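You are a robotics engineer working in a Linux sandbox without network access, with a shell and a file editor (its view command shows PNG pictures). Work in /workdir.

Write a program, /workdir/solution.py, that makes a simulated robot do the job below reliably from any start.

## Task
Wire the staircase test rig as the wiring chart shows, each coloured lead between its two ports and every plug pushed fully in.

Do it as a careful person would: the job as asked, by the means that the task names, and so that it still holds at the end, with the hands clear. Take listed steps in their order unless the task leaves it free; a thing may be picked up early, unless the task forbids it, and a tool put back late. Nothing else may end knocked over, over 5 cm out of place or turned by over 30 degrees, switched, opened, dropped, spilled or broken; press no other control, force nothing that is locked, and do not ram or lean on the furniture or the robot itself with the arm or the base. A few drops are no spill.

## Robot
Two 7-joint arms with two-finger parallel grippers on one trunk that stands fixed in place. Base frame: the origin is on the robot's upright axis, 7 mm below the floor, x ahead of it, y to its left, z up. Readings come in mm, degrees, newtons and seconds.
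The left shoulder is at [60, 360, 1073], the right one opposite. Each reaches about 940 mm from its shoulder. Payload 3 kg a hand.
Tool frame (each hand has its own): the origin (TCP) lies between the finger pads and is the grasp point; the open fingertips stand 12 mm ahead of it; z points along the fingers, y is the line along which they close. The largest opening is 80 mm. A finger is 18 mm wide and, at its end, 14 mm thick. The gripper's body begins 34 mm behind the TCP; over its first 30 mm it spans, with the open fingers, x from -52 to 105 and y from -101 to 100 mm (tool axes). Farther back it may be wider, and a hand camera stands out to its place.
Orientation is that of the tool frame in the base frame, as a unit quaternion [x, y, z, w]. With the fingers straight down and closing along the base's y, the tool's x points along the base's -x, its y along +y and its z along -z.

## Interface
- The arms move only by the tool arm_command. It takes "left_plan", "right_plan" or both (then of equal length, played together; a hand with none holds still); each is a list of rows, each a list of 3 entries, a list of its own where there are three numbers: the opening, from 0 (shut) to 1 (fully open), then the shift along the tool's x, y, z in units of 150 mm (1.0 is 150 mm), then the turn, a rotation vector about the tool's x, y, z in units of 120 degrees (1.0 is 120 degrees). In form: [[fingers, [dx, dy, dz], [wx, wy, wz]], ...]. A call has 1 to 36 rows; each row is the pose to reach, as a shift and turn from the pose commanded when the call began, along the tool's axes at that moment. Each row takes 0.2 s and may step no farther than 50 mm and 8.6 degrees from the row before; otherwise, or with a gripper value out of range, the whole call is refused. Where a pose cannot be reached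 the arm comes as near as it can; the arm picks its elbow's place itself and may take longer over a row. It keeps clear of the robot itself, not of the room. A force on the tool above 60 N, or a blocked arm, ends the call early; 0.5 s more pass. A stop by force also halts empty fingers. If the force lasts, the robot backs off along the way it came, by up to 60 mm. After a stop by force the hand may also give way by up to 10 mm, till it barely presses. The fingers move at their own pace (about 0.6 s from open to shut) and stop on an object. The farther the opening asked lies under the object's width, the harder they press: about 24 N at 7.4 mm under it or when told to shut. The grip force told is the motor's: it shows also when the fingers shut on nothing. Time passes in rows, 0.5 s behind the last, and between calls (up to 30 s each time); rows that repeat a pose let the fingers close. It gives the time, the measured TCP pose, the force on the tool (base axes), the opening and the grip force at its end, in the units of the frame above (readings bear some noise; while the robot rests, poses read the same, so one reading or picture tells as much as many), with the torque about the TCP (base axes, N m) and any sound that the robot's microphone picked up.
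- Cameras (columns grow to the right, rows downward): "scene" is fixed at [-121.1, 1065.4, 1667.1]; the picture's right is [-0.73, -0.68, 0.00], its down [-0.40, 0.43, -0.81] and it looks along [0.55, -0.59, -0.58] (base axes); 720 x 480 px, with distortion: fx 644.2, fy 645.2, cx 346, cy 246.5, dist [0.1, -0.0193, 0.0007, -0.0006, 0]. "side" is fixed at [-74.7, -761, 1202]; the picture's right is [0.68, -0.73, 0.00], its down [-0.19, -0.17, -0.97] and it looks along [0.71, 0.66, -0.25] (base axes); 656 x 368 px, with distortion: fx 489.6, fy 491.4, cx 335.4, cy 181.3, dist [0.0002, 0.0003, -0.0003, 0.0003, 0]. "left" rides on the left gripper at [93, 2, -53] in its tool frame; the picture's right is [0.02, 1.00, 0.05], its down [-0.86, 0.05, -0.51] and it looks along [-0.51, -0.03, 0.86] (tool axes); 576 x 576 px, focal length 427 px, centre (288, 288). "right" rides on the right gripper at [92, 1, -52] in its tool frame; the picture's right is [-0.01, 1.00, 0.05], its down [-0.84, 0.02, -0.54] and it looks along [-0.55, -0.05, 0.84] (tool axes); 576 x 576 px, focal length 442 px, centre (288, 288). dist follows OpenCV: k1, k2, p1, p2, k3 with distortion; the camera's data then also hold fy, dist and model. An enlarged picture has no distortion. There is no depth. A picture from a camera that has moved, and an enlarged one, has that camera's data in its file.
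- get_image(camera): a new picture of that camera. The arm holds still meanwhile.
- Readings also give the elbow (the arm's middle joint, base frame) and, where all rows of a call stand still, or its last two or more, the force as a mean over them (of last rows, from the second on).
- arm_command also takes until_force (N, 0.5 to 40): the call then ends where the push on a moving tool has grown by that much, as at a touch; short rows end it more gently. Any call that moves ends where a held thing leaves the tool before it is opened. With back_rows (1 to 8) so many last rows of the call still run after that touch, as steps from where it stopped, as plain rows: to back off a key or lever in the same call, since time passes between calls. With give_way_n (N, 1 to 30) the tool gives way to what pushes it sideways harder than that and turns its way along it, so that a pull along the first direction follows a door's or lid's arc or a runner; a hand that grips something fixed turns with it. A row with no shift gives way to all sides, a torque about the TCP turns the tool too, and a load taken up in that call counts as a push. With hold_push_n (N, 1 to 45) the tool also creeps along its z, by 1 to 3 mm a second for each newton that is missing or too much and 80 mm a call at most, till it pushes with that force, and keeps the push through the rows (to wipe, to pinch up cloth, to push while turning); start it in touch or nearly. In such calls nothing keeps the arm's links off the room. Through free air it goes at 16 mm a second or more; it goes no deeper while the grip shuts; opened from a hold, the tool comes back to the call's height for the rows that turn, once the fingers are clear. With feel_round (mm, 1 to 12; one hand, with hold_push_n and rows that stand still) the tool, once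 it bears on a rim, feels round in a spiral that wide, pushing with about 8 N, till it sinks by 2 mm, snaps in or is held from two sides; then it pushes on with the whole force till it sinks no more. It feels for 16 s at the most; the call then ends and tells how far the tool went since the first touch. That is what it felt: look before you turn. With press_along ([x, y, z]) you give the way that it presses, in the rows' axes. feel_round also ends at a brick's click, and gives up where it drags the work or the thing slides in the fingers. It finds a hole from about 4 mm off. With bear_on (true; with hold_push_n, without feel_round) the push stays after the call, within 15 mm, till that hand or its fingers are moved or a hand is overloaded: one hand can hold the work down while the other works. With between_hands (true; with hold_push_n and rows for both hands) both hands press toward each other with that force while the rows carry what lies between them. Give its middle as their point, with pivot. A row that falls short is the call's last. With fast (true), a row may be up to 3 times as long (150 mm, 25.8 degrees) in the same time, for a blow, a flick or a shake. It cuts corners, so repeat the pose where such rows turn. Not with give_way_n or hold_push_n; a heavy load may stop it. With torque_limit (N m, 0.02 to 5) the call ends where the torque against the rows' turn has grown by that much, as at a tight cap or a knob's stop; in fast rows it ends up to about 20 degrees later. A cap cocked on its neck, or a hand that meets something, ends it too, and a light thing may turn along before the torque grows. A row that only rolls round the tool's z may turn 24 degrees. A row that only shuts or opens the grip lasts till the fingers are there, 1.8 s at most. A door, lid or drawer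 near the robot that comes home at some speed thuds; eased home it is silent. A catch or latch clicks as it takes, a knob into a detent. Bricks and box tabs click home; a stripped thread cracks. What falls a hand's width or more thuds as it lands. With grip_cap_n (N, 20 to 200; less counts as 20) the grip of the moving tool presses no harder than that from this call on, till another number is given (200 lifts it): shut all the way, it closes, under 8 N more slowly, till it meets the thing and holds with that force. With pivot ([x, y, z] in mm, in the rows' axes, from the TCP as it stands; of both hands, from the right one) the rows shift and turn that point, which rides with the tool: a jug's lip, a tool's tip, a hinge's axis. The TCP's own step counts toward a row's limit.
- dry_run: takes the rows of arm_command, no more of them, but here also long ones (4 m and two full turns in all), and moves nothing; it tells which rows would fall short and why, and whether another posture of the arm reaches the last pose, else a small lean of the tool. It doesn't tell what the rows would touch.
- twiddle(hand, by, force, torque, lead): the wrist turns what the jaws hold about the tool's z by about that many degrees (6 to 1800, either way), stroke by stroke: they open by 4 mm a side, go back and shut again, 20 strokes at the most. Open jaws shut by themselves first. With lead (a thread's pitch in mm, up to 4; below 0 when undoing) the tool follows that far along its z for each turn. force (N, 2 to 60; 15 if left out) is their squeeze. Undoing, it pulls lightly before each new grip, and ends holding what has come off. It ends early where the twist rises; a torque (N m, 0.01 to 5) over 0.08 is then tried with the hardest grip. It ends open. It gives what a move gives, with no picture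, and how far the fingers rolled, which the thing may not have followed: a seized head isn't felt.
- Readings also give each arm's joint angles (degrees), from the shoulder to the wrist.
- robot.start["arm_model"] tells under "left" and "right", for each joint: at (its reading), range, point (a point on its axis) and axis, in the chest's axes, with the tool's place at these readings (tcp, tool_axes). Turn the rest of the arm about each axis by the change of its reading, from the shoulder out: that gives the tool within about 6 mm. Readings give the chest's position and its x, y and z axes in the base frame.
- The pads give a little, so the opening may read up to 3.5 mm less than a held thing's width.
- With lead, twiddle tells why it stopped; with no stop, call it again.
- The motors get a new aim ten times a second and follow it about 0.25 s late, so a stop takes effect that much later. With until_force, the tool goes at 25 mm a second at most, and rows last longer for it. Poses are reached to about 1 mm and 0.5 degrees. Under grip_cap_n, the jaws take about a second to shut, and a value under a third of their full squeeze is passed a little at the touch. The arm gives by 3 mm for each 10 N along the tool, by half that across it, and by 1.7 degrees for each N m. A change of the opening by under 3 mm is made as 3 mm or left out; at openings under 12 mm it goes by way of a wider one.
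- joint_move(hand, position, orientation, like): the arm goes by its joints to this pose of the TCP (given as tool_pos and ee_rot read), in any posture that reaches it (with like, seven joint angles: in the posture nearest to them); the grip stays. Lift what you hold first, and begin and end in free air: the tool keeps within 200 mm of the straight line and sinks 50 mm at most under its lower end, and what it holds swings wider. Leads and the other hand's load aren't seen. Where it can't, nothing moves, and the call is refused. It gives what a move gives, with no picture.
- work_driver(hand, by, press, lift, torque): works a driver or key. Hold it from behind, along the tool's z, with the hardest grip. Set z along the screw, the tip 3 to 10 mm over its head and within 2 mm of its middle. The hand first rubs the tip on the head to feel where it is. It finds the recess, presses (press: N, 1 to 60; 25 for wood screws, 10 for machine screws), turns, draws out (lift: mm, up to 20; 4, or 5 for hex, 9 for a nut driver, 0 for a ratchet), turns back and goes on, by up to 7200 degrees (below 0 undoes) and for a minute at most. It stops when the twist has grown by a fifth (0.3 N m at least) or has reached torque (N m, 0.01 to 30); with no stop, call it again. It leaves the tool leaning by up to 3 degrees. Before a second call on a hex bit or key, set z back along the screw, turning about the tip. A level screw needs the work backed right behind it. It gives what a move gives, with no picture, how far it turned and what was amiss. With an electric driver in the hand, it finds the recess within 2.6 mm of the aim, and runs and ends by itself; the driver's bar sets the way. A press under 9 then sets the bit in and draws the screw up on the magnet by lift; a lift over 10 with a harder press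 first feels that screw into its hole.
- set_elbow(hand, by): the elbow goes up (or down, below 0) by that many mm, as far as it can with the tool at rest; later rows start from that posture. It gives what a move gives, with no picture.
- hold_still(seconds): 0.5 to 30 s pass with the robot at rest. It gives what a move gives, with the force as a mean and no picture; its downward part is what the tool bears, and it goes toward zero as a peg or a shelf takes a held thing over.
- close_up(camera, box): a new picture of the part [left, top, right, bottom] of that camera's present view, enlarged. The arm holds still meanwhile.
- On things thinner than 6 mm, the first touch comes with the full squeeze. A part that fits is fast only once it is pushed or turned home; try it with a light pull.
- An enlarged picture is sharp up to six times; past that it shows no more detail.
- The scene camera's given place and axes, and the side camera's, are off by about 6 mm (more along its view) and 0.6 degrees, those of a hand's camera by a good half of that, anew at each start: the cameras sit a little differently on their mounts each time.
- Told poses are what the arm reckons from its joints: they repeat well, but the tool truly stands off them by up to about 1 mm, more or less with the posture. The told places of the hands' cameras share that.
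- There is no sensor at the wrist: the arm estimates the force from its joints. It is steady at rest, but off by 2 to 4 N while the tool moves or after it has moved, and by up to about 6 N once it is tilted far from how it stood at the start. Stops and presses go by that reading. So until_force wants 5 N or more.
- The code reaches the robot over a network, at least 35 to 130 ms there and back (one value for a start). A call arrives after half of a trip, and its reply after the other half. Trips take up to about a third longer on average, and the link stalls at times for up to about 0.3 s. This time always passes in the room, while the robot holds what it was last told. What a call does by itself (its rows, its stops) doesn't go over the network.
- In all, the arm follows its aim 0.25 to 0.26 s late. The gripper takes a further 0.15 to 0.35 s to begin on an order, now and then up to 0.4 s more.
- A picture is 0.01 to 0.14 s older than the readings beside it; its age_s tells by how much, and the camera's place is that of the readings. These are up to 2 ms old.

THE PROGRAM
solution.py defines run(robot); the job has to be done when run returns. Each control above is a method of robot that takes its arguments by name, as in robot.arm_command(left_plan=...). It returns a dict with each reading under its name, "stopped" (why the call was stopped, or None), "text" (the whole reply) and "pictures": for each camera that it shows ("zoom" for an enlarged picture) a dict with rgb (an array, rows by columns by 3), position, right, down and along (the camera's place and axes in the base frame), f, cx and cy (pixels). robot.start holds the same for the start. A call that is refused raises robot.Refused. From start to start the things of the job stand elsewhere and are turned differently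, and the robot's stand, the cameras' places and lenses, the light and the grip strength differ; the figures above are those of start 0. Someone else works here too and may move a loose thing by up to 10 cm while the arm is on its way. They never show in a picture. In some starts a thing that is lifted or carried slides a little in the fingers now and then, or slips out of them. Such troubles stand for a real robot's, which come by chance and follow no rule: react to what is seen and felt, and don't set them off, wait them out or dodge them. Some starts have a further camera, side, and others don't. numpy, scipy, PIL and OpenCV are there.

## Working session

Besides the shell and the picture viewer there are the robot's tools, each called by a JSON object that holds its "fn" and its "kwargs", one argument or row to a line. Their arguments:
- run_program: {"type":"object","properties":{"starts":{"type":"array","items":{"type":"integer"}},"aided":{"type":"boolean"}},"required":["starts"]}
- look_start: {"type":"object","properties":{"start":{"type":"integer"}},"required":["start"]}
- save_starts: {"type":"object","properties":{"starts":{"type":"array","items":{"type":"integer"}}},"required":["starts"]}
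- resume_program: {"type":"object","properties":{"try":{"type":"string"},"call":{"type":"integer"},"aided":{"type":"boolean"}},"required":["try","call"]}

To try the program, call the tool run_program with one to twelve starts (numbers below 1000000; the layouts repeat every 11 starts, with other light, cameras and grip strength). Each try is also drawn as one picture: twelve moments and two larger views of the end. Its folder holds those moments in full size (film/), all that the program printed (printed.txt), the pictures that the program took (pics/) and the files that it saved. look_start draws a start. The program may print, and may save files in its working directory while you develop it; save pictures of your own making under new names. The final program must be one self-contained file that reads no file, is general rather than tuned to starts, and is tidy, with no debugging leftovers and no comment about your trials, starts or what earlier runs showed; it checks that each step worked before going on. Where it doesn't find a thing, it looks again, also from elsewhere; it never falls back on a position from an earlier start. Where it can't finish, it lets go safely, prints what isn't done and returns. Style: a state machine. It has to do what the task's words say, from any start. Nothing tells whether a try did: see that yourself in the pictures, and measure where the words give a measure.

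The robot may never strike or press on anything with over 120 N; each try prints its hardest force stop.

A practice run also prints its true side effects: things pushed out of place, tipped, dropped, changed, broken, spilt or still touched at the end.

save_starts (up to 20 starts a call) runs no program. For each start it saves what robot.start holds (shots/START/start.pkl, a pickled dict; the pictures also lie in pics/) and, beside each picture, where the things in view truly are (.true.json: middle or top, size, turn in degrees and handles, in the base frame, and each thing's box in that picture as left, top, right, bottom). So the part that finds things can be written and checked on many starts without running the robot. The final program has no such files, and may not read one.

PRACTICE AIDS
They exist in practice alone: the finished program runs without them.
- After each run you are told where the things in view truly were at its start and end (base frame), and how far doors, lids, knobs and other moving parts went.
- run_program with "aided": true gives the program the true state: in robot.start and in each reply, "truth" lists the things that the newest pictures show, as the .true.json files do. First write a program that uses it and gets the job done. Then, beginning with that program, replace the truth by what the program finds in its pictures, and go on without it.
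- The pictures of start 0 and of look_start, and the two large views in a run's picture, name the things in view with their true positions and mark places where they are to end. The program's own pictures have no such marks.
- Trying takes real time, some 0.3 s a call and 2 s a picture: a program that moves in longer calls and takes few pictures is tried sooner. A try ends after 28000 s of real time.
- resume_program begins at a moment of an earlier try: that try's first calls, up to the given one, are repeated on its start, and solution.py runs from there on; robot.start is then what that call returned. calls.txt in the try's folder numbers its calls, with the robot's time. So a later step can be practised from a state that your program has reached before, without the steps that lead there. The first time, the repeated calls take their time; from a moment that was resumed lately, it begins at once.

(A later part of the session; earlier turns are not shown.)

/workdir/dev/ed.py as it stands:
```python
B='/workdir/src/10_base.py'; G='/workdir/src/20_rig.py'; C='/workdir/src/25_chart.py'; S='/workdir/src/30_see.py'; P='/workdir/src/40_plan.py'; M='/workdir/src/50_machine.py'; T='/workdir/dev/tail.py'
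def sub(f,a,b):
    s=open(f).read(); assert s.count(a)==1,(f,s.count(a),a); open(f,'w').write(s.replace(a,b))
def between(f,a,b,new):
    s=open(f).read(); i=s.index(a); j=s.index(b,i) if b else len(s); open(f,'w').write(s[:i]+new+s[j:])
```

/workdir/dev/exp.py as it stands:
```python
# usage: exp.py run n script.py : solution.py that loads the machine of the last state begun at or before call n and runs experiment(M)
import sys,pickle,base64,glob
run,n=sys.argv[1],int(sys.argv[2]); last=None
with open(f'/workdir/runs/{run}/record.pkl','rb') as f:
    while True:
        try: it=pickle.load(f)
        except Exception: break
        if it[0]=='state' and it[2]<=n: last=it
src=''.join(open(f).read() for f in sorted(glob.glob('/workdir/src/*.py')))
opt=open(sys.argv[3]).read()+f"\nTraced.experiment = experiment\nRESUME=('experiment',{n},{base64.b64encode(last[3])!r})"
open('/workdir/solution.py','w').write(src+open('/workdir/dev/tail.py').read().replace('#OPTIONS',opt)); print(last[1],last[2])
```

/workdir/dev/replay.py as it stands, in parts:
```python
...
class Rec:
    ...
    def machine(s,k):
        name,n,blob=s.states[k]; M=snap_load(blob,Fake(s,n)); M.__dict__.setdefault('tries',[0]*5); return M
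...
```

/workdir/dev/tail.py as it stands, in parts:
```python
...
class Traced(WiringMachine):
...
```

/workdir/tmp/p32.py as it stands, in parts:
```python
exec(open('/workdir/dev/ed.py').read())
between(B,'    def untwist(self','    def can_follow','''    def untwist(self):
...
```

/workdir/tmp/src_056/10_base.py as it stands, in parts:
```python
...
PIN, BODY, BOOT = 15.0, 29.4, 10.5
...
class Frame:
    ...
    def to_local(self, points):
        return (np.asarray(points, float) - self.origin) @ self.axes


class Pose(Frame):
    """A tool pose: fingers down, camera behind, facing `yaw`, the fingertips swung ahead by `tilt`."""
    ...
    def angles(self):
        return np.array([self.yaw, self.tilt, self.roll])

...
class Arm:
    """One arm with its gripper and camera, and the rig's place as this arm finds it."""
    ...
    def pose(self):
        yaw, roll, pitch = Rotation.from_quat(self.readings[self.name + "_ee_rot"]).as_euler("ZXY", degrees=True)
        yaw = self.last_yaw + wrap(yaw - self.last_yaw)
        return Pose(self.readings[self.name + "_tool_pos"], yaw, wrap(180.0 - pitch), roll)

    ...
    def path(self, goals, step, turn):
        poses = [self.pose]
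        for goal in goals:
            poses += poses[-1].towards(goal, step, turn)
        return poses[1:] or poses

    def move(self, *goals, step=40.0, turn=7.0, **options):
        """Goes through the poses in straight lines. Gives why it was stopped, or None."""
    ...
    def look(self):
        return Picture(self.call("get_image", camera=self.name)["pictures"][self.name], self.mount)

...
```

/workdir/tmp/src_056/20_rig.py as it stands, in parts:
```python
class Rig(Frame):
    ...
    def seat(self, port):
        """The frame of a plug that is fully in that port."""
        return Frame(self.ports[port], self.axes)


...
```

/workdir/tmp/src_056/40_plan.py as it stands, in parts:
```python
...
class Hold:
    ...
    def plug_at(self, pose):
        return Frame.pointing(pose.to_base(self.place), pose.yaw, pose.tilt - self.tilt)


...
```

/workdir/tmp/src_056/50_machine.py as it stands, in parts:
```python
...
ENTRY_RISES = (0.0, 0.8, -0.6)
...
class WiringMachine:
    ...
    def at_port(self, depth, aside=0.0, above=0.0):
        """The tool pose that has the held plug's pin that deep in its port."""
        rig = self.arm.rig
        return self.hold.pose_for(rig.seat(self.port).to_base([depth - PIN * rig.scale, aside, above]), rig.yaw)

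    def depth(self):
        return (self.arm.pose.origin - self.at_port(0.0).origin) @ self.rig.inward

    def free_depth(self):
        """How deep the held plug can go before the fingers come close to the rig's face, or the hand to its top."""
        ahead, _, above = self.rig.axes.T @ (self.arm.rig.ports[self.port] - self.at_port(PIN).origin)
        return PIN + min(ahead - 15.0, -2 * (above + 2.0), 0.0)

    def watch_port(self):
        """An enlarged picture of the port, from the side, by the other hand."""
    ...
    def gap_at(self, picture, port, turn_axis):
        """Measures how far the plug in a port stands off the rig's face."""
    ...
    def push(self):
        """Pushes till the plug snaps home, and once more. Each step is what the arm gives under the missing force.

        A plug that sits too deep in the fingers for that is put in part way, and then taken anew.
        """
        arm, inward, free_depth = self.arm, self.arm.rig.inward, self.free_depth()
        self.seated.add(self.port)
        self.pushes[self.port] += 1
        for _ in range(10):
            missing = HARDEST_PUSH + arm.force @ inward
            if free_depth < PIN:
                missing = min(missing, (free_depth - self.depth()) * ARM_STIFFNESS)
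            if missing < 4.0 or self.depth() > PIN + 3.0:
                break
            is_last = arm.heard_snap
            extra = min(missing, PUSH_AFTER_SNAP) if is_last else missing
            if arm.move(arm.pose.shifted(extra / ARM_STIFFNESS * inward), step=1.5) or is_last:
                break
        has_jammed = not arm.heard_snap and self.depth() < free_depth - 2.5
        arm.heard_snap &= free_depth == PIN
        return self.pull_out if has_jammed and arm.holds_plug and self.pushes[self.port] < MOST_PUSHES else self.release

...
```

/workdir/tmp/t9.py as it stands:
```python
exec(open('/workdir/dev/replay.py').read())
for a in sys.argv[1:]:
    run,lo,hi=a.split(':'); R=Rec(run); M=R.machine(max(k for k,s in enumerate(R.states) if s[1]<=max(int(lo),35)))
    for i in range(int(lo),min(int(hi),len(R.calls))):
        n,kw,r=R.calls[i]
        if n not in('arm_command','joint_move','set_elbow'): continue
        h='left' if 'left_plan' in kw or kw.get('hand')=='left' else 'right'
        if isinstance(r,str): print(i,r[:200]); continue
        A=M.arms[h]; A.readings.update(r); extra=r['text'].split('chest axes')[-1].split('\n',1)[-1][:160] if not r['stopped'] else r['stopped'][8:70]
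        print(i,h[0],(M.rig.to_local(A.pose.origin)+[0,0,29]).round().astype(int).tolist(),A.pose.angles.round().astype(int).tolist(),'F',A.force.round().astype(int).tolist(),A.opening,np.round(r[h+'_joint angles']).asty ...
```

{"fn": "run_program", "kwargs": {
  "starts": [300001],
  "aided": true
}}

```text
start 300001: the program ran to its end; ended at 904 s after 430 calls; force stops 0; side effects: sr blue a is still touched; picture: runs/058_start300001/film.png
truly, at the start (base frame, mm): brown test lead middle [819.0, 203.0, 738.0]; brown plug middle [927.0, 181.0, 741.0], turned -113.0 degrees; brown plug middle [913.0, 140.0, 741.0], turned -113.0 degrees; black test lead middle [810.0, 396.0, 738.0]; black plug middle [921.0, 393.0, 741.0], turned -103.0 degrees; black plug middle [912.0, 351.0, 741.0], turned -103.0 degrees; yellow test lead middle [788.0, 239.0, 739.0]; yellow plug middle [880.0, 295.0, 741.0], turned -75.0 degrees; yellow plug middle [901.0, 253.0, 741.0], turned -72.0 degrees; red test lead middle [687.0, -384.0, 738.0]; red plug middle [797.0, -371.0, 741.0], turned -95.0 degrees; red plug middle [793.0, -415.0, 741.0], turned -95.0 degrees; blue test lead middle [757.0, -567.0, 738.0]; blue plug middle [850.0, -506.0, 741.0], turned -68.0 degrees; blue plug middle [866.0, -546.0, 741.0], turned -68.0 degrees; left test rig rocker middle [804.0, 56.0, 813.0], turned to -6.0 degrees (shut -6.0, open 6.0)
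truly, at the end (base frame, mm): brown test lead middle [642.0, -5.0, 749.0]; brown plug middle [746.0, -34.0, 764.0], turned -89.0 degrees; brown plug middle [745.0, 17.0, 763.0], turned -89.0 degrees; black test lead middle [661.0, -14.0, 763.0]; black plug middle [747.0, -124.0, 764.0], turned -89.0 degrees; black plug middle [744.0, 93.0, 764.0], turned -89.0 degrees; yellow test lead middle [663.0, -53.0, 756.0]; yellow plug middle [748.0, -161.0, 764.0], turned -89.0 degrees; yellow plug middle [745.0, 55.0, 763.0], turned -89.0 degrees; red test lead middle [648.0, -239.0, 750.0]; red plug middle [749.0, -251.0, 763.0], turned -89.0 degrees; red plug middle [748.0, -199.0, 764.0], turned -89.0 degrees; blue test lead middle [677.0, -411.0, 761.0]; blue plug middle [688.0, -290.0, 817.0], turned -89.0 degrees; blue plug middle [792.0, -552.0, 743.0], turned -137.0 degrees; right test rig rocker middle [807.0, -161.0, 813.0], turned to -6.0 degrees (shut -6.0, open 6.0)
truly, parts that move: left test rig rocker turns from -6 (shut) to 6 (open) degrees: -6 at the start, -6 to -6 on the way, -6 at the end; right test rig rocker turns from -6 (shut) to 6 (open) degrees: -6 at the start, -6 to -6 on the way, -6 at the end
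```

```bash
cd /workdir && grep -n "insert\|push\|SNAP\|gap\|TROUBLE\|take_again" runs/058_start300001/printed.txt | tail -30; grep -c "NO SNAP" runs/05[3-6]*/printed.txt | grep -v ":0"; grep -h -A3 "NO SNAP" runs/05[3-6]*/printed.txt | head -80
```

```text
17:[78 144s] insert port 1 tilt 18.1 place [-16.7  -0.   14.9] free 15.0
18:[81 150s] push depth 7.8 off [-0.6 -0. ]
34:[128 258s] insert port 6 tilt 18.3 place [-15.6   0.   14.1] free 15.0
35:[131 264s] push depth 7.6 off [-0.3  0.2]
51:[177 367s] insert port 2 tilt 19.1 place [-16.9  -0.   15.8] free 15.0
52:[180 374s] push depth 7.4 off [-0.3 -0.6]
62:[208 433s] insert port 3 tilt 18.1 place [-16.5   0.   15.1] free 15.0
63:[211 440s] push depth 7.6 off [-0.4 -0.1]
79:[257 541s] insert port 0 tilt 14.1 place [-16.4   0.   14.1] free 15.0
80:[260 547s] push depth 7.5 off [-0.2  0.3]
96:[308 652s] insert port 5 tilt 17.6 place [-16.5  -0.   14.3] free 15.0
97:[311 658s] push depth 7.7 off [-0.2  0.2]
113:[357 749s] insert port 8 tilt 18.1 place [-16.    0.   14.3] free 15.0
114:[360 756s] push depth 7.7 off [-0.3  0.3]
124:[386 812s] insert port 7 tilt 16.9 place [-16.5   0.   14.2] free 15.0
125:[389 818s] push depth 7.9 off [-0.6  0.9]
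runs/053_start241117/printed.txt:1
NO SNAP
[66 730s] check_seat 
   gap 4 5.8
[67 730s] take_again 
```

```bash
cd /workdir && cat > tmp/e4.py <<'E'
DEV_CLOCK=2600
_call=Arm.call
def call(a,control,**kw):
    r=_call(a,control,**kw)
    if control=='arm_command' and a.name=='right':
        print('   ',a.name[0],a.rig.seat(8).to_local(a.pose.origin).round(1),a.pose.angles.round(1),'F',(a.rig.axes.T@a.force).round(1),'op',a.opening,'heard',r.get('heard'),'|',str(r['stopped'])[:80])
    return r
Arm.call=call
def experiment(M):
    M.arm=a=M.arms['right']; a.asked_opening=0.0
    print(M.port, M.depth(), a.force, a.opening)
    return M.push
def survey(M):
    M.arm.look(); M.gap_at(M.watch_port(),8,M.rig.leftward)
    return None
Traced.survey=survey
E
python3 dev/exp.py 058_start300001 360 tmp/e4.py; python3 tmp/t9.py 058_start300001:357:369
```

```text
push 360
357 r [-38, -153, 38] [1, 18, 0] F [0, 0, -1] 11.5 [29, 46, -17, 108, 33, 12, -13] 
358 r [-37, -153, 37] [1, 18, 0] F [-1, 0, -1] 11.5 [29, 46, -17, 107, 33, 12, -14] 
359 r [-27, -153, 38] [1, 18, 0] F [-6, -2, 0] 11.5 [29, 47, -18, 105, 32, 14, -13] 
360 r [-20, -153, 38] [1, 18, 0] F [-20, -3, 4] 11.5 [28, 48, -18, 103, 32, 15, -12] heard: snap
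361 r [-20, -153, 38] [1, 18, 0] F [-34, -4, 7] 11.5 [28, 48, -18, 103, 32, 15, -12] 
362 r [-20, -153, 38] [1, 18, 0] F [-6, -1, 0] 11.5 [28, 48, -18, 103, 32, 15, -12] 
363 r [-20, -153, 38] [1, 18, 0] F [-1, 0, -1] 22.5 [28, 48, -18, 104, 32, 14, -13] 
364 r [-19, -153, 59] [1, 18, 0] F [0, -2, -2] 22.5 [29, 46, -19, 104, 31, 16, -12] 
365 r [-19, -153, 59] [1, 18, 0] F [0, -2, -1] 80.0 [29, 46, -19, 104, 31, 16, -12] 
366 r [-19, -153, 129] [1, 18, 0] F [0, -3, -1] 80.0 [33, 37, -24, 108, 27, 22, -8] 
367 l [-303, 570, 316] [0, 0, 0] F [1, 0, 0] 79.8 [24, -30, -38, 146, -21, 60, 1] 
368 r [-147, -91, 287] [1, -12, 0] F [0, -2, 0] 80.0 [44, 17, -30, 104, 12, 74, 8] 
```

{"fn": "resume_program", "kwargs": {
  "try": "057_start300001",
  "call": 360,
  "aided": true
}}

```text
start 300001: the program ran to its end; ended at 800 s after 26 calls; force stops 1, the hardest at 62 N; side effects: none; picture: runs/059_start300001/film.png
truly, at the start (base frame, mm): brown test lead middle [819.0, 203.0, 738.0]; brown plug middle [927.0, 181.0, 741.0], turned -113.0 degrees; brown plug middle [913.0, 140.0, 741.0], turned -113.0 degrees; black test lead middle [810.0, 396.0, 738.0]; black plug middle [921.0, 393.0, 741.0], turned -103.0 degrees; black plug middle [912.0, 351.0, 741.0], turned -103.0 degrees; yellow test lead middle [788.0, 239.0, 739.0]; yellow plug middle [880.0, 295.0, 741.0], turned -75.0 degrees; yellow plug middle [901.0, 253.0, 741.0], turned -72.0 degrees; red test lead middle [687.0, -384.0, 738.0]; red plug middle [797.0, -371.0, 741.0], turned -95.0 degrees; red plug middle [793.0, -415.0, 741.0], turned -95.0 degrees; blue test lead middle [757.0, -567.0, 738.0]; blue plug middle [850.0, -506.0, 741.0], turned -68.0 degrees; blue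 plug middle [866.0, -546.0, 741.0], turned -68.0 degrees; left test rig rocker middle [804.0, 56.0, 813.0], turned to -6.0 degrees (shut -6.0, open 6.0)
truly, at the end (base frame, mm): brown test lead middle [642.0, -5.0, 749.0]; brown plug middle [746.0, -34.0, 764.0], turned -89.0 degrees; brown plug middle [745.0, 17.0, 763.0], turned -89.0 degrees; black test lead middle [661.0, -14.0, 762.0]; black plug middle [747.0, -124.0, 763.0], turned -89.0 degrees; black plug middle [744.0, 93.0, 764.0], turned -89.0 degrees; yellow test lead middle [663.0, -53.0, 756.0]; yellow plug middle [748.0, -161.0, 764.0], turned -89.0 degrees; yellow plug middle [745.0, 55.0, 763.0], turned -89.0 degrees; red test lead middle [636.0, -320.0, 744.0]; red plug middle [749.0, -251.0, 763.0], turned -89.0 degrees; red plug middle [716.0, -434.0, 741.0], turned -123.0 degrees; blue test lead middle [757.0, -567.0, 738.0]; blue plug middle [850.0, -506.0, 741.0], turned -68.0 degrees; blue plug middle [866.0, -546.0, 741.0], turned -68.0 degrees; right test rig rocker middle [807.0, -161.0, 813.0], turned to -6.0 degrees (shut -6.0, open 6.0)
truly, parts that move: left test rig rocker turns from -6 (shut) to 6 (open) degrees: -6 at the start, -6 to -6 on the way, -6 at the end; right test rig rocker turns from -6 (shut) to 6 (open) degrees: -6 at the start, -6 to -6 on the way, -6 at the end
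```

```bash
cd /workdir && cut -c1-200 runs/059_start300001/printed.txt
```

```text
[360 766s] experiment 
8 5.901859357447784 [-7.  -3.  -2.3] 11.2
[360 766s] push depth 5.9 off [-0.4 -1. ]
    r [-26.4  -0.5   8.3] [ 1.  17.  -0.2] F [-34.3  -5.5   5.1] op 11.2 heard None | None
    r [-25.   -0.3   8.5] [ 0.8 16.6 -0. ] F [-45.1  -5.7   9.7] op 11.2 heard None | None
    r [-23.7  -0.2   8.8] [ 0.8 16.1  0. ] F [-3.8 -2.3 -0.2] op 11.2 heard None | stopped in row 2 (right hand): the force on the tool passed its limit at 62 N (t
[363 770s] pull_out 
    r [-24.   -0.3   8.7] [ 0.8 16.4  0.1] F [16.8 -0.2 -5.8] op 11.2 heard None | None
    r [-37.1   0.1   6.9] [ 0.8 16.4 -0. ] F [-0.1 -2.5 -1.2] op 11.2 heard None | None
    r [-47.5  -0.3   9. ] [ 0.8 18.1 -0.1] F [-0.4 -2.9 -0.8] op 11.2 heard None | None
[366 775s] aim 
    r [-79.5   0.3  33.9] [ 0.8 18.1 -0.1] F [ 0.3 -1.2 -1.7] op 11.2 heard None | None
    r [-79.    0.1  18.4] [ 0.8 18.3  0.2] F [ 0.3 -0.7 -0.2] op 11.2 heard None | None
[370 778s] aim 
    r [-80.4  -0.8  35.7] [ 0.4 10.  -0.2] F [-0.5 -0.8 -2.7] op 11.2 heard None | None
    r [-79.3   0.6  19.7] [ 0.6 10.3  0.3] F [ 0.7 -1.   0.4] op 11.2 heard None | None
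[374 781s] insert port 8 tilt 11.1 place [-17.6  -0.   13.5] free 15.0
    r [-39.1   0.1  10.2] [ 1.  11.  -0.4] F [-1.3  0.4 -0.8] op 11.2 heard None | None
    r [-37.7  -0.2  10.9] [ 0.5 10.9  0.3] F [-0.6  0.2 -1.7] op 11.2 heard None | None
    r [-27.2  -0.4  10.1] [ 0.9 10.8 -0.1] F [-6.2 -2.5 -1.7] op 11.2 heard None | None
[377 787s] push depth 7.7 off [-0.4  0.2]
    r [-20.4  -0.3  10.3] [ 0.9 10.7 -0.1] F [-17.8  -3.1   2.5] op 11.2 heard snap | None
    r [-20.3  -0.3  10.4] [ 0.9 10.4 -0.1] F [-30.4  -4.7   5.9] op 11.2 heard None | None
[379 790s] release 
    r [-20.4  -0.3  10.2] [ 0.9 10.9  0. ] F [-4.6 -1.7 -1.2] op 11.2 heard None | None
    r [-20.4  -0.3  10.2] [ 0.9 10.9 -0.1] F [-0.2 -0.6 -0.2] op 22.2 heard None | None
    r [-18.8  -0.4  30.6] [ 0.9 10.9 -0.1] F [ 0.2 -0.1 -1.2] op 22.2 heard None | None
    r [-19.1  -0.1  29.6] [ 1.1 11.1  0.2] F [-0.  -0.7 -1.4] op 79.8 heard None | None
    r [-19.1   0.2 100.8] [ 1.1 11.1  0.2] F [-0.1 -1.2 -1.5] op 79.8 heard None | None
[384 799s] check_seat 
[384 799s] survey 
   gap 8 -0.4
real 53
                                                                                                                                                                                                        
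```

```bash
cd /workdir && cat > tmp/e5.py <<'E'
DEV_CLOCK=2600
_call=Arm.call
def call(a,control,**kw):
    r=_call(a,control,**kw)
    if control=='arm_command' and a.name=='right':
        print('   ',a.name[0],a.rig.seat(8).to_local(a.pose.origin).round(1),a.pose.angles.round(1),'F',(a.rig.axes.T@a.force).round(1),'op',a.opening,'heard',r.get('heard'),'|',str(r['stopped'])[:80])
    if control=='close_up': print([t for t in r.get('truth',[]) if 'red plug' in str(t)])
    return r
Arm.call=call
def experiment(M):
    M.arm=a=M.arms['right']; a.asked_opening=80.0; M.seated.add(8); M.pushes[8]=1
    return M.check_seat
def survey(M):
    p=M.watch_port(); p.centre+=M.sight_offset; M.gap_at(p,8,M.rig.leftward)
    return None
Traced.survey=survey
E
python3 dev/exp.py 058_start300001 360 tmp/e5.py
```

```text
push 360
```

{"fn": "resume_program", "kwargs": {
  "try": "057_start300001",
  "call": 367,
  "aided": true
}}

```text
start 300001: the program ran to its end; ended at 796 s after 13 calls; force stops 1, the hardest at 60 N; side effects: none; picture: runs/060_start300001/film.png
truly, at the start (base frame, mm): brown test lead middle [819.0, 203.0, 738.0]; brown plug middle [927.0, 181.0, 741.0], turned -113.0 degrees; brown plug middle [913.0, 140.0, 741.0], turned -113.0 degrees; black test lead middle [810.0, 396.0, 738.0]; black plug middle [921.0, 393.0, 741.0], turned -103.0 degrees; black plug middle [912.0, 351.0, 741.0], turned -103.0 degrees; yellow test lead middle [788.0, 239.0, 739.0]; yellow plug middle [880.0, 295.0, 741.0], turned -75.0 degrees; yellow plug middle [901.0, 253.0, 741.0], turned -72.0 degrees; red test lead middle [687.0, -384.0, 738.0]; red plug middle [797.0, -371.0, 741.0], turned -95.0 degrees; red plug middle [793.0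, -415.0, 741.0], turned -95.0 degrees; blue test lead middle [757.0, -567.0, 738.0]; blue plug middle [850.0, -506.0, 741.0], turned -68.0 degrees; blue plug middle [866.0, -546.0, 741.0], turned -68.0 degrees; left test rig rocker middle [804.0, 56.0, 813.0], turned to -6.0 degrees (shut -6.0, open 6.0)
truly, at the end (base frame, mm): brown test lead middle [642.0, -5.0, 749.0]; brown plug middle [746.0, -34.0, 764.0], turned -89.0 degrees; brown plug middle [745.0, 17.0, 763.0], turned -89.0 degrees; black test lead middle [661.0, -14.0, 762.0]; black plug middle [747.0, -124.0, 763.0], turned -89.0 degrees; black plug middle [744.0, 93.0, 764.0], turned -89.0 degrees; yellow test lead middle [663.0, -53.0, 756.0]; yellow plug middle [748.0, -161.0, 764.0], turned -89.0 degrees; yellow plug middle [745.0, 55.0, 763.0], turned -89.0 degrees; red test lead middle [635.0, -321.0, 743.0]; red plug middle [748.0, -251.0, 763.0], turned -89.0 degrees; red plug middle [716.0, -434.0, 741.0], turned -120.0 degrees; blue test lead middle [757.0, -567.0, 738.0]; blue plug middle [850.0, -506.0, 741.0], turned -68.0 degrees; blue plug middle [866.0, -546.0, 741.0], turned -68.0 degrees; right test rig rocker middle [807.0, -161.0, 813.0], turned to -6.0 degrees (shut -6.0, open 6.0)
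truly, parts that move: left test rig rocker turns from -6 (shut) to 6 (open) degrees: -6 at the start, -6 to -6 on the way, -6 at the end; right test rig rocker turns from -6 (shut) to 6 (open) degrees: -6 at the start, -6 to -6 on the way, -6 at the end
```

```bash
cd /workdir && cut -c1-260 runs/060_start300001/printed.txt
```

```text
[360 775s] experiment 
NO SNAP
[360 775s] check_seat 
[{'name': 'red plug', 'centre': [747.0, -251.0, 763.0], 'size': [12.0, 12.0, 56.0], 'yaw': -89.0, 'tilt': 91, 'foot_top_z': [756.0, 770.0]}, {'name': 'red plug', 'centre': [716.0, -434.0, 741.0], 'size': [12.0, 12.0, 56.0], 'yaw': -120.0, 'tilt': 90, 'foot_top
   gap 8 2.0
[361 775s] take_again 
    r [-46.   -0.2 101.8] [ 0.8 10.6  0. ] F [ 0.1 -2.  -1.3] op 22.2 heard None | None
    r [-45.4  -0.1   5.5] [ 0.8  9.9 -0.1] F [ 0.1 -0.7 -0.2] op 22.2 heard None | None
    r [-45.4  -0.    5.5] [ 0.9  9.9 -0.1] F [ 0.2 -0.5  0. ] op 6.0 heard None | None
[364 783s] push depth 12.9 off [-0.  -0.5]
    r [-44.5   0.2   5.3] [ 0.8  8.8 -0.2] F [-39.   -3.   11.3] op 5.8 heard snap | None
    r [-44.3   0.2   5.3] [ 0.9  8.6 -0.3] F [-49.2  -3.6  14.2] op 5.8 heard None | None
[366 786s] release 
    r [-44.3   0.1   5.2] [ 0.9  9.3 -0.2] F [-11.4  -1.1   2.7] op 5.8 heard None | None
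    r [-44.3   0.1   5.2] [ 0.8  9.5 -0.1] F [-0.1 -0.4  0.2] op 5.8 heard None | None
    r [-44.4   0.1   5.2] [ 0.8  9.6 -0.1] F [-0.4 -0.6 -0.6] op 21.8 heard None | None
    r [-44.2  -0.   29.2] [ 0.8  9.6 -0.1] F [-0.6 -1.3 -1.2] op 21.8 heard None | None
    r [-44.2  -0.   29.1] [ 0.8  9.6 -0.1] F [-0.8 -1.3 -1.3] op 80.0 heard None | None
    r [-43.8   0.5 100.9] [ 0.8  9.5 -0.1] F [-0.2 -1.6 -2. ] op 80.0 heard None | None
[372 796s] check_seat 
[372 796s] survey 
[{'name': 'red plug', 'centre': [748.0, -251.0, 763.0], 'size': [12.0, 12.0, 56.0], 'yaw': -89.0, 'tilt': 91, 'foot_top_z': [756.0, 770.0]}, {'name': 'red plug', 'centre': [716.0, -434.0, 741.0], 'size': [12.0, 12.0, 56.0], 'yaw': -120.0, 'tilt': 90, 'foot_top
   gap 8 1.0
real 22
                                                                                                                                                                                                                                                                    
```

```bash
cd /workdir && cat > tmp/t20.py <<'E'
exec(open('/workdir/dev/replay.py').read())
import glob,os
from multiprocessing import Pool
def one(run):
    R=Rec(run); out=[]
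    for k,(name,n,_) in enumerate(R.states):
        if name=='push' and k+1<len(R.states):
            M0=R.machine(k); M=R.machine(k+1); n1=R.states[k+1][1]
            Fs=[round(-np.array(R.calls[i][2][M.arm.name+'_wrist_force'])@M.rig.inward) for i in range(n,n1)]
            off=(M0.rig.axes.T @ (M0.arm.pose.origin - M0.at_port(0).origin))
            out.append((run,M.port,R.states[k+1][0],bool(M.arm.heard_snap),round(M0.depth(),1),round(M.depth(),1),round(M.free_depth(),1),Fs,off[1:].round(1).tolist(),(M0.rig.axes.T@M0.arm.force).round(1).tolist(),round(M.hold.tilt,1)))
    return out
runs=[os.path.basename(os.path.dirname(f)) for f in sorted(glob.glob('/workdir/runs/0[45]*/record.pkl'))]
runs=[r for r in runs if 46<=int(r[:3])<=58]
with Pool(8) as p: A=sum(p.map(one,runs),[])
print(len(runs),len(A))
S=[a for a in A if a[3]]
print('end depth snapped',np.percentile([a[5] for a in S],[0,1,5,25,50,75,95,99,100]))
print('light depth snapped',np.percentile([a[4] for a in S],[0,1,5,25,50,75,95,99,100]))
print('steps',np.bincount([len(a[7]) for a in S]))
for a in A:
    if not a[3] or a[5]<14.0 or len(a[7])>2: print(a)
E
python3 tmp/t20.py
```

```text
multiprocessing.pool.RemoteTraceback: 
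"""
Traceback (most recent call last):
  File "/workdir/tmp/t20.py", line 9, in one
    Fs=[round(-np.array(R.calls[i][2][M.arm.name+'_wrist_force'])@M.rig.inward) for i in range(n,n1)]
                        ~~~~~~~^^^
IndexError: list index out of range
"""

The above exception was the direct cause of the following exception:

Traceback (most recent call last):
  File "/workdir/tmp/t20.py", line 15, in <module>
    with Pool(8) as p: A=sum(p.map(one,runs),[])
                             ~~~~~^^^^^^^^^^
IndexError: list index out of range
```

```bash
cd /workdir && sed -i 's/    R=Rec(run); out=\[\]/    R=Rec(run); out=[]\n    if not R.states or R.states[0][1]>0: return out/' tmp/t20.py && python3 tmp/t20.py | sed 's/np.float64//g'
```

```text
20 129
end depth snapped [13.5  13.73 13.94 14.4  14.7  15.2  18.53 19.79 20.  ]
light depth snapped [3.1  3.3  3.74 6.7  7.7  8.3  8.9  9.1  9.1 ]
steps [  0   0 102  26]
('056_start114', 5, 'release', True, (7.2), (15.0), 15.0, [26, 41, 48], [0.1, -0.2], [-5.6, -2.3, 3.3], 17.8)
('056_start114', 1, 'release', True, (4.2), (14.9), 15.0, [23, 31, 44], [-0.5, 0.4], [-0.1, -0.2, 0.5], 17.4)
('056_start114', 6, 'release', True, (4.8), (15.4), 15.0, [20, 32, 42], [-0.2, -0.2], [1.0, -0.4, 1.1], 17.9)
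('056_start114', 2, 'release', True, (5.8), (14.9), 15.0, [28, 38, 48], [-0.7, 0.1], [-9.7, 0.3, 2.8], 17.8)
('056_start114', 3, 'release', True, (3.5), (14.2), 15.0, [23, 35, 48], [-0.7, 0.2], [0.4, 0.2, -0.4], 17.2)
('056_start114', 9, 'release', True, (4.6), (15.1), 15.0, [22, 29, 41], [0.0, -0.6], [-0.5, -1.5, 1.2], 15.9)
('056_start114', 4, 'release', True, (5.1), (15.5), 15.0, [23, 30, 42], [-0.4, -0.2], [1.4, -1.7, 1.3], 17.5)
('056_start114', 8, 'release', True, (5.4), (15.3), 15.0, [20, 38, 46], [-0.2, -0.5], [1.2, -1.3, 2.5], 18.5)
('056_start114', 7, 'release', True, (4.4), (15.1), 15.0, [22, 31, 43], [0.1, -0.1], [0.4, 0.1, 1.0], 18.0)
('056_start116', 6, 'release', True, (3.9), (14.2), 15.0, [21, 38, 51], [-0.5, -0.2], [0.1, 0.7, -1.5], 17.9)
('056_start116', 7, 'release', True, (3.8), (14.0), 15.0, [21, 34, 45], [0.2, -0.2], [-0.1, -3.1, 2.3], 18.0)
('056_start116', 4, 'release', True, (4.3), (14.7), 15.0, [21, 34, 42], [-0.2, 0.5], [0.8, -2.9, 1.1], 18.2)
('056_start118', 2, 'release', True, (8.1), (13.9), 15.0, [25, 36], [-0.9, 0.1], [-4.3, -2.3, 1.3], 18.1)
('056_start119', 1, 'pull_out', False, (3.3), (7.0), 15.0, [33, 45, 51], [-1.1, -2.1], [-1.2, -6.5, 0.5], 19.2)
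('056_start119', 0, 'release', True, (8.1), (13.8), 15.0, [23, 35], [-1.1, -0.1], [-5.9, -6.1, 0.5], 17.7)
('056_start120', 1, 'release', True, (3.9), (14.7), 15.0, [23, 30, 38], [-0.6, 0.1], [-0.1, -0.4, 0.3], 17.7)
('056_start120', 6, 'release', True, (4.2), (14.7), 15.0, [24, 30, 37], [0.1, 0.2], [0.5, 0.7, 0.6], 18.1)
('056_start120', 0, 'release', True, (3.6), (14.4), 15.0, [21, 32, 40], [-0.8, -0.4], [-1.6, -1.6, 1.0], 18.1)
('056_start120', 5, 'release', True, (3.7), (14.8), 15.0, [21, 32, 40], [-0.1, -0.0], [-0.8, 1.0, -1.1], 17.9)
('056_start120', 2, 'release', True, (5.2), (14.6), 15.0, [20, 36, 45], [-0.8, 0.0], [0.7, -0.5, -0.9], 18.0)
('056_start120', 3, 'release', True, (3.3), (14.7), 15.0, [20, 30, 38], [-0.7, -0.1], [-2.9, 1.7, 0.5], 17.8)
('056_start120', 9, 'release', True, (3.3), (14.7), 15.0, [18, 33, 43], [0.4, 0.5], [-0.2, 0.3, 0.4], 18.0)
('056_start120', 4, 'release', True, (4.0), (14.5), 15.0, [24, 31, 41], [-0.1, 0.3], [1.7, 2.3, -1.8], 17.7)
('056_start120', 8, 'release', True, (3.1), (14.4), 15.0, [22, 31, 41], [0.2, -0.3], [-0.4, 0.9, -1.0], 19.3)
('056_start120', 7, 'release', True, (3.5), (14.4), 15.0, [19, 35, 47], [0.2, -0.1], [2.7, 3.0, -1.9], 17.8)
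('056_start124', 0, 'release', True, (4.7), (14.7), 15.0, [24, 32, 43], [0.1, 0.3], [-0.2, 0.7, -0.2], 17.8)
('056_start124', 3, 'release', True, (4.7), (14.3), 15.0, [23, 34, 41], [-0.5, 0.2], [1.2, 0.1, -1.5], 13.0)
('056_start124', 6, 'release', True, (4.9), (14.8), 15.0, [23, 32, 43], [-0.0, 0.4], [-1.6, -1.0, 0.6], 18.3)
('056_start124', 4, 'release', True, (4.3), (14.7), 15.0, [22, 32, 42], [0.1, 0.1], [-1.0, 0.1, 2.9], 18.1)
('056_start125', 6, 'release', True, (8.3), (13.8), 15.0, [24, 35], [0.8, -0.1], [-6.2, 2.1, 2.7], 15.0)
('056_start125', 3, 'release', True, (7.1), (13.5), 15.0, [23, 33], [0.9, -0.4], [-7.4, 2.2, -2.5], 18.8)
('056_start125', 8, 'release', True, (7.2), (13.9), 15.0, [22, 35], [1.1, 0.2], [-8.4, 2.3, -1.3], 18.0)
('056_start125', 7, 'release', True, (7.7), (13.8), 15.0, [23, 34], [1.3, 0.6], [-8.4, 0.7, 2.2], 18.1)
('056_start125', 5, 'release', True, (6.7), (13.7), 15.0, [22, 32], [0.9, 0.2], [-7.3, 2.4, 1.8], 15.8)
```

```bash
cd /workdir && python3 - <<'E'
exec(open('dev/ed.py').read())
sub(M,"""        has_jammed = not arm.heard_snap and self.depth() < free_depth - 2.5
""","""        should_snap = free_depth == PIN and self.pushes[self.port] <= len(ENTRY_RISES)
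        has_jammed = not arm.heard_snap and self.depth() < (PIN + 1.0 if should_snap else free_depth - 2.5)
""")
E
diff -r src tmp/src_056
cat > tmp/e6.py <<'E'
DEV_CLOCK=2600
_call=Arm.call
def call(a,control,**kw):
    r=_call(a,control,**kw)
    if control=='arm_command' and a.name=='right':
        print('   ',a.name[0],a.rig.seat(8).to_local(a.pose.origin).round(1),a.pose.angles.round(1),'F',(a.rig.axes.T@a.force).round(1),'op',a.opening,'heard',r.get('heard'),'|',str(r['stopped'])[:80])
    return r
Arm.call=call
def experiment(M):
    M.arm=a=M.arms['right']; a.asked_opening=0.0
    print(M.port, M.depth(), a.force, a.opening, a.readings['stopped'])
    M.seated.add(8); M.pushes[8]=1
    return M.pull_out
def survey(M):
    p=M.watch_port(); p.centre+=M.sight_offset; M.gap_at(p,8,M.rig.leftward)
    return None
Traced.survey=survey
E
python3 dev/exp.py 058_start300001 360 tmp/e6.py
```

```text
diff -r src/50_machine.py tmp/src_056/50_machine.py
495,496c495
<         should_snap = free_depth == PIN and self.pushes[self.port] <= len(ENTRY_RISES)
<         has_jammed = not arm.heard_snap and self.depth() < (PIN + 1.0 if should_snap else free_depth - 2.5)
---
>         has_jammed = not arm.heard_snap and self.depth() < free_depth - 2.5
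push 360
```

{"fn": "resume_program", "kwargs": {
  "try": "057_start300001",
  "call": 363
}}

```text
start 300001: the program ran to its end; ended at 829 s after 36 calls; force stops 0; side effects: none; picture: runs/061_start300001/film.png
truly, at the start (base frame, mm): brown test lead middle [819.0, 203.0, 738.0]; brown plug middle [927.0, 181.0, 741.0], turned -113.0 degrees; brown plug middle [913.0, 140.0, 741.0], turned -113.0 degrees; black test lead middle [810.0, 396.0, 738.0]; black plug middle [921.0, 393.0, 741.0], turned -103.0 degrees; black plug middle [912.0, 351.0, 741.0], turned -103.0 degrees; yellow test lead middle [788.0, 239.0, 739.0]; yellow plug middle [880.0, 295.0, 741.0], turned -75.0 degrees; yellow plug middle [901.0, 253.0, 741.0], turned -72.0 degrees; red test lead middle [687.0, -384.0, 738.0]; red plug middle [797.0, -371.0, 741.0], turned -95.0 degrees; red plug middle [793.0, -415.0, 741.0], turned -95.0 degrees; blue test lead middle [757.0, -567.0, 738.0]; blue plug middle [850.0, -506.0, 741.0], turned -68.0 degrees; blue plug middle [866.0, -546.0, 741.0], turned -68.0 degrees; left test rig rocker middle [804.0, 56.0, 813.0], turned to -6.0 degrees (shut -6.0, open 6.0)
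truly, at the end (base frame, mm): brown test lead middle [642.0, -5.0, 749.0]; brown plug middle [746.0, -34.0, 764.0], turned -89.0 degrees; brown plug middle [745.0, 17.0, 763.0], turned -89.0 degrees; black test lead middle [661.0, -14.0, 762.0]; black plug middle [747.0, -124.0, 763.0], turned -89.0 degrees; black plug middle [744.0, 93.0, 764.0], turned -89.0 degrees; yellow test lead middle [663.0, -53.0, 756.0]; yellow plug middle [748.0, -161.0, 764.0], turned -89.0 degrees; yellow plug middle [745.0, 55.0, 763.0], turned -89.0 degrees; red test lead middle [635.0, -321.0, 743.0]; red plug middle [749.0, -251.0, 763.0], turned -89.0 degrees; red plug middle [716.0, -434.0, 741.0], turned -120.0 degrees; blue test lead middle [757.0, -567.0, 738.0]; blue plug middle [850.0, -506.0, 741.0], turned -68.0 degrees; blue plug middle [866.0, -546.0, 741.0], turned -68.0 degrees; right test rig rocker middle [807.0, -161.0, 813.0], turned to -6.0 degrees (shut -6.0, open 6.0)
truly, parts that move: left test rig rocker turns from -6 (shut) to 6 (open) degrees: -6 at the start, -6 to -6 on the way, -6 at the end; right test rig rocker turns from -6 (shut) to 6 (open) degrees: -6 at the start, -6 to -6 on the way, -6 at the end
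```

```bash
cd /workdir && cut -c1-200 $(ls -d runs/06*_start300001 | tail -1)/printed.txt
```

```text
[360 770s] experiment 
8 10.202783753180121 [-47.2  -6.4  10.3] 11.2 None
[360 770s] pull_out 
    r [-23.7  -0.2   8.6] [ 0.8 16.4 -0. ] F [-22.4  -4.3   4.5] op 11.2 heard None | None
    r [-23.7  -0.2   8.6] [ 0.8 16.6  0.1] F [-3.7 -2.5 -1.2] op 11.2 heard None | None
    r [-23.7  -0.2   8.6] [ 0.8 16.8  0.1] F [20.7 -1.4 -6.7] op 11.2 heard None | None
    r [-23.9  -0.2   8.6] [ 0.8 17.6  0.2] F [ 41.1   0.1 -10. ] op 11.2 heard None | None
    r [-24.   -0.2   8.6] [ 0.8 17.9  0.2] F [ 47.8   0.1 -11.9] op 11.2 heard None | None
[365 778s] release 
    r [-24.   -0.3   8.6] [ 0.8 17.9  0.1] F [10.5 -1.6 -0.6] op 11.2 heard None | None
    r [-24.   -0.3   8.6] [ 0.8 17.9  0.1] F [ 1.9 -2.6  0. ] op 11.2 heard None | None
    r [-24.9   0.4   7.8] [ 0.9 18.4 -0.1] F [-0.3 -2.3 -0.3] op 22.2 heard None | None
    r [-25.    0.4  28.7] [ 0.8 18.3 -0.2] F [-1.1 -1.8 -1.6] op 22.2 heard None | None
    r [-24.5   0.1  29.2] [ 0.9 18.2 -0.1] F [-1.1 -0.7 -1.6] op 79.8 heard None | None
    r [-24.7   0.4 100.9] [ 0.9 18.2 -0.1] F [-0.4 -1.4 -1.7] op 79.8 heard None | None
NO SNAP
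[371 787s] check_seat 
   gap 8 2.8
[372 787s] take_again 
    r [-46.1  -0.2 101.7] [ 0.8 10.2  0.2] F [ 1.  -1.  -1.1] op 22.2 heard None | None
    r [-46.9   0.1   5.3] [ 0.8 10.2  0.2] F [ 0.2  0.2 -0.2] op 22.2 heard None | None
    r [-46.7  -0.    5.7] [ 0.9  9.9 -0.3] F [-0.  -0.1 -0.6] op 5.5 heard None | None
[375 795s] push depth 11.6 off [-0.  -0.3]
    r [-45.4   0.2   5.8] [ 0.9  8.9 -0.3] F [-39.6  -3.1  11.3] op 5.2 heard None | None
    r [-45.3   0.2   5.8] [ 0.9  8.6 -0.4] F [-50.3  -3.9  14.6] op 5.2 heard None | None
[377 798s] release 
    r [-45.4   0.2   5.7] [ 0.9  9.3 -0.3] F [-11.7  -1.1   3.2] op 5.2 heard None | None
    r [-45.4   0.2   5.7] [ 0.8  9.6 -0.3] F [-0.7 -0.3 -0.4] op 5.2 heard None | None
    r [-45.5   0.2   5.7] [0.8 9.9 0. ] F [-0.4 -0.2 -0.9] op 22.2 heard None | None
    r [-45.6  -0.1  29.1] [0.8 9.9 0. ] F [-0.4 -1.2 -1.6] op 22.2 heard None | None
    r [-45.6  -0.2  29. ] [0.8 9.9 0. ] F [-0.5 -1.3 -1.7] op 79.8 heard None | None
    r [-45.6  -0.2 101. ] [0.8 9.9 0. ] F [-1.8 -1.6 -1.6] op 79.8 heard None | None
NO SNAP
[383 808s] check_seat 
   gap 8 1.8
[384 808s] take_again 
    r [-45.3   0.3 101.2] [0.9 9.9 0. ] F [-2.  -1.3 -1.5] op 22.2 heard None | None
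    r [-45.1  -0.3   6.2] [0.4 9.9 0.1] F [ 1.   0.2 -0.4] op 22.2 heard None | None
    r [-45.   -0.5   6. ] [ 0.3 10.3 -0.1] F [ 2.1 -0.8  0. ] op 5.5 heard None | None
[387 816s] push depth 13.3 off [-0.5 -0. ]
    r [-44.1   0.1   5.4] [ 0.2  9.3 -0.2] F [-41.2  -3.9  12.6] op 5.5 heard snap | None
    r [-43.9   0.    5.4] [ 0.2  9.1 -0.4] F [-47.1  -3.7  14.7] op 5.5 heard None | None
[389 819s] release 
    r [-43.8  -0.1   5.4] [ 0.4  9.5 -0.2] F [-11.7  -0.5   4.3] op 5.5 heard None | None
    r [-43.9  -0.1   5.5] [ 0.2  9.8 -0.1] F [-2.5 -1.4  2. ] op 5.5 heard None | None
    r [-43.9   0.    5.5] [ 0.2  9.6 -0.1] F [ 1.1 -0.  -0.1] op 22.5 heard None | None
    r [-43.3  -0.1  28.7] [ 0.3 10.3 -0. ] F [-1.2 -2.6  0.2] op 22.5 heard None | None
    r [-43.1  -0.1  28.8] [ 0.3 10.3 -0. ] F [-1.1 -2.7  0.1] op 79.5 heard None | None
    r [-42.7   0.  102. ] [ 0.3 10.3 -0. ] F [-1.1 -1.8 -1.8] op 79.5 heard None | None
[395 829s] check_seat 
[395 829s] survey 
   gap 8 0.8
real 54
                                                                                                                                                                                                        
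```

```bash
cd /workdir && cat > tmp/e7.py <<'E'
DEV_CLOCK=2600
_call=Arm.call
def call(a,control,**kw):
    r=_call(a,control,**kw)
    if control=='arm_command' and a.name=='right':
        print('   ',a.name[0],a.rig.seat(8).to_local(a.pose.origin).round(1),a.pose.angles.round(1),'F',(a.rig.axes.T@a.force).round(1),'T',np.round(r['right_wrist_torque'],2),'op',a.opening,'heard',r.get('heard'),'|',str(r['stopped'])[:80])
    return r
Arm.call=call
def rolled(M,pose,angle):
    seat=M.arm.rig.seat(M.port); centre=M.hold.plug_at(pose).origin
    R=Rotation.from_rotvec(angle*M.rig.inward,degrees=True)
    return Pose(centre+R.apply(pose.origin-centre),pose.yaw,pose.tilt,pose.roll+angle)
def experiment(M):
    M.arm=a=M.arms['right']; a.asked_opening=0.0
    print(M.port, M.depth(), a.force, a.opening, a.readings['stopped'])
    M.seated.add(8); M.pushes[8]=1
    for angle in (10,-20,20,-20,20,-10):
        if a.move(rolled(M,a.pose,angle),turn=3.0): break
    return M.release
def check_seat(M):
    p=M.watch_port(); p.centre+=M.sight_offset; M.gap_at(p,8,M.rig.leftward)
    return None
Traced.check_seat=check_seat
E
python3 dev/exp.py 058_start300001 360 tmp/e7.py
```

```text
push 360
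```

{"fn": "resume_program", "kwargs": {
  "try": "057_start300001",
  "call": 363
}}

```text
start 300001: the program ran to its end; ended at 791 s after 13 calls; force stops 0; side effects: none; picture: runs/062_start300001/film.png
truly, at the start (base frame, mm): brown test lead middle [819.0, 203.0, 738.0]; brown plug middle [927.0, 181.0, 741.0], turned -113.0 degrees; brown plug middle [913.0, 140.0, 741.0], turned -113.0 degrees; black test lead middle [810.0, 396.0, 738.0]; black plug middle [921.0, 393.0, 741.0], turned -103.0 degrees; black plug middle [912.0, 351.0, 741.0], turned -103.0 degrees; yellow test lead middle [788.0, 239.0, 739.0]; yellow plug middle [880.0, 295.0, 741.0], turned -75.0 degrees; yellow plug middle [901.0, 253.0, 741.0], turned -72.0 degrees; red test lead middle [687.0, -384.0, 738.0]; red plug middle [797.0, -371.0, 741.0], turned -95.0 degrees; red plug middle [793.0, -415.0, 741.0], turned -95.0 degrees; blue test lead middle [757.0, -567.0, 738.0]; blue plug middle [850.0, -506.0, 741.0], turned -68.0 degrees; blue plug middle [866.0, -546.0, 741.0], turned -68.0 degrees; left test rig rocker middle [804.0, 56.0, 813.0], turned to -6.0 degrees (shut -6.0, open 6.0)
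truly, at the end (base frame, mm): brown test lead middle [642.0, -5.0, 749.0]; brown plug middle [746.0, -34.0, 764.0], turned -89.0 degrees; brown plug middle [745.0, 17.0, 763.0], turned -89.0 degrees; black test lead middle [661.0, -14.0, 762.0]; black plug middle [747.0, -124.0, 763.0], turned -89.0 degrees; black plug middle [744.0, 93.0, 764.0], turned -89.0 degrees; yellow test lead middle [663.0, -53.0, 756.0]; yellow plug middle [748.0, -161.0, 764.0], turned -89.0 degrees; yellow plug middle [745.0, 55.0, 763.0], turned -89.0 degrees; red test lead middle [636.0, -320.0, 743.0]; red plug middle [749.0, -251.0, 763.0], turned -89.0 degrees; red plug middle [716.0, -434.0, 741.0], turned -120.0 degrees; blue test lead middle [757.0, -567.0, 738.0]; blue plug middle [850.0, -506.0, 741.0], turned -68.0 degrees; blue plug middle [866.0, -546.0, 741.0], turned -68.0 degrees; right test rig rocker middle [807.0, -161.0, 813.0], turned to -6.0 degrees (shut -6.0, open 6.0)
truly, parts that move: left test rig rocker turns from -6 (shut) to 6 (open) degrees: -6 at the start, -6 to -6 on the way, -6 at the end; right test rig rocker turns from -6 (shut) to 6 (open) degrees: -6 at the start, -6 to -6 on the way, -6 at the end
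```

```bash
cd /workdir && cut -c1-200 $(ls -d runs/06*_start300001 | tail -1)/printed.txt
```

```text
[360 770s] experiment 
8 10.202783753180121 [-47.2  -6.4  10.3] 11.2 None
    r [-22.6  -1.8   8.8] [ 1.1 16.3 10. ] F [-41.3  -3.8  10.1] T [-0.1   0.74 -0.08] op 11.2 heard None | None
    r [-21.    1.4   8.7] [  0.5  16.1 -10. ] F [-40.6  -5.6   8.5] T [ 0.11  0.56 -0.05] op 11.2 heard snap | None
    r [-21.1  -1.8   8.4] [ 1.1 16.4  9.7] F [-38.5  -4.7   7.9] T [-0.1   0.72 -0.09] op 11.2 heard None | None
    r [-21.1   1.7   8.6] [  0.5  16.2 -10. ] F [-40.3  -4.3   7.8] T [ 0.12  0.47 -0.14] op 11.2 heard None | None
    r [-20.9  -1.9   8.8] [ 1.1 16.4  9.7] F [-39.7  -2.3   7.7] T [-0.1   0.63 -0.07] op 11.2 heard None | None
    r [-21.   -0.3   8.8] [ 0.8 16.3  0.2] F [-36.5  -3.9   8.8] T [ 0.12  0.59 -0.11] op 11.2 heard None | None
[366 781s] release 
    r [-21.1  -0.3   8.7] [ 0.9 16.6 -0. ] F [-6.2 -2.1  1.4] T [ 0.08  0.86 -0.05] op 11.2 heard None | None
    r [-21.1  -0.3   8.6] [ 0.9 16.7 -0. ] F [-3.9 -2.9  0.7] T [ 0.05  0.89 -0.1 ] op 11.2 heard None | None
    r [-21.   -0.3   8.9] [ 0.8 16.7  0.1] F [ 0.8 -0.6 -0.2] T [ 0.06  0.15 -0.16] op 22.2 heard None | None
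    r [-20.6  -0.1  28.8] [ 0.9 18.3 -0. ] F [ 0.2 -1.2 -1.2] T [ 0.14 -0.01 -0.22] op 22.2 heard None | None
    r [-20.5  -0.1  29. ] [ 0.9 18.3 -0. ] F [ 0.1 -1.3 -1.3] T [ 0.13 -0.04 -0.22] op 79.8 heard None | None
    r [-2.020e+01  1.000e-01  1.009e+02] [ 0.9 18.3 -0. ] F [-0.1 -1.2 -1.4] T [ 0.06 -0.12 -0.16] op 79.8 heard None | None
[372 791s] check_seat 
   gap 8 0.2
real 29
                                                                                                                                                                                                        
```

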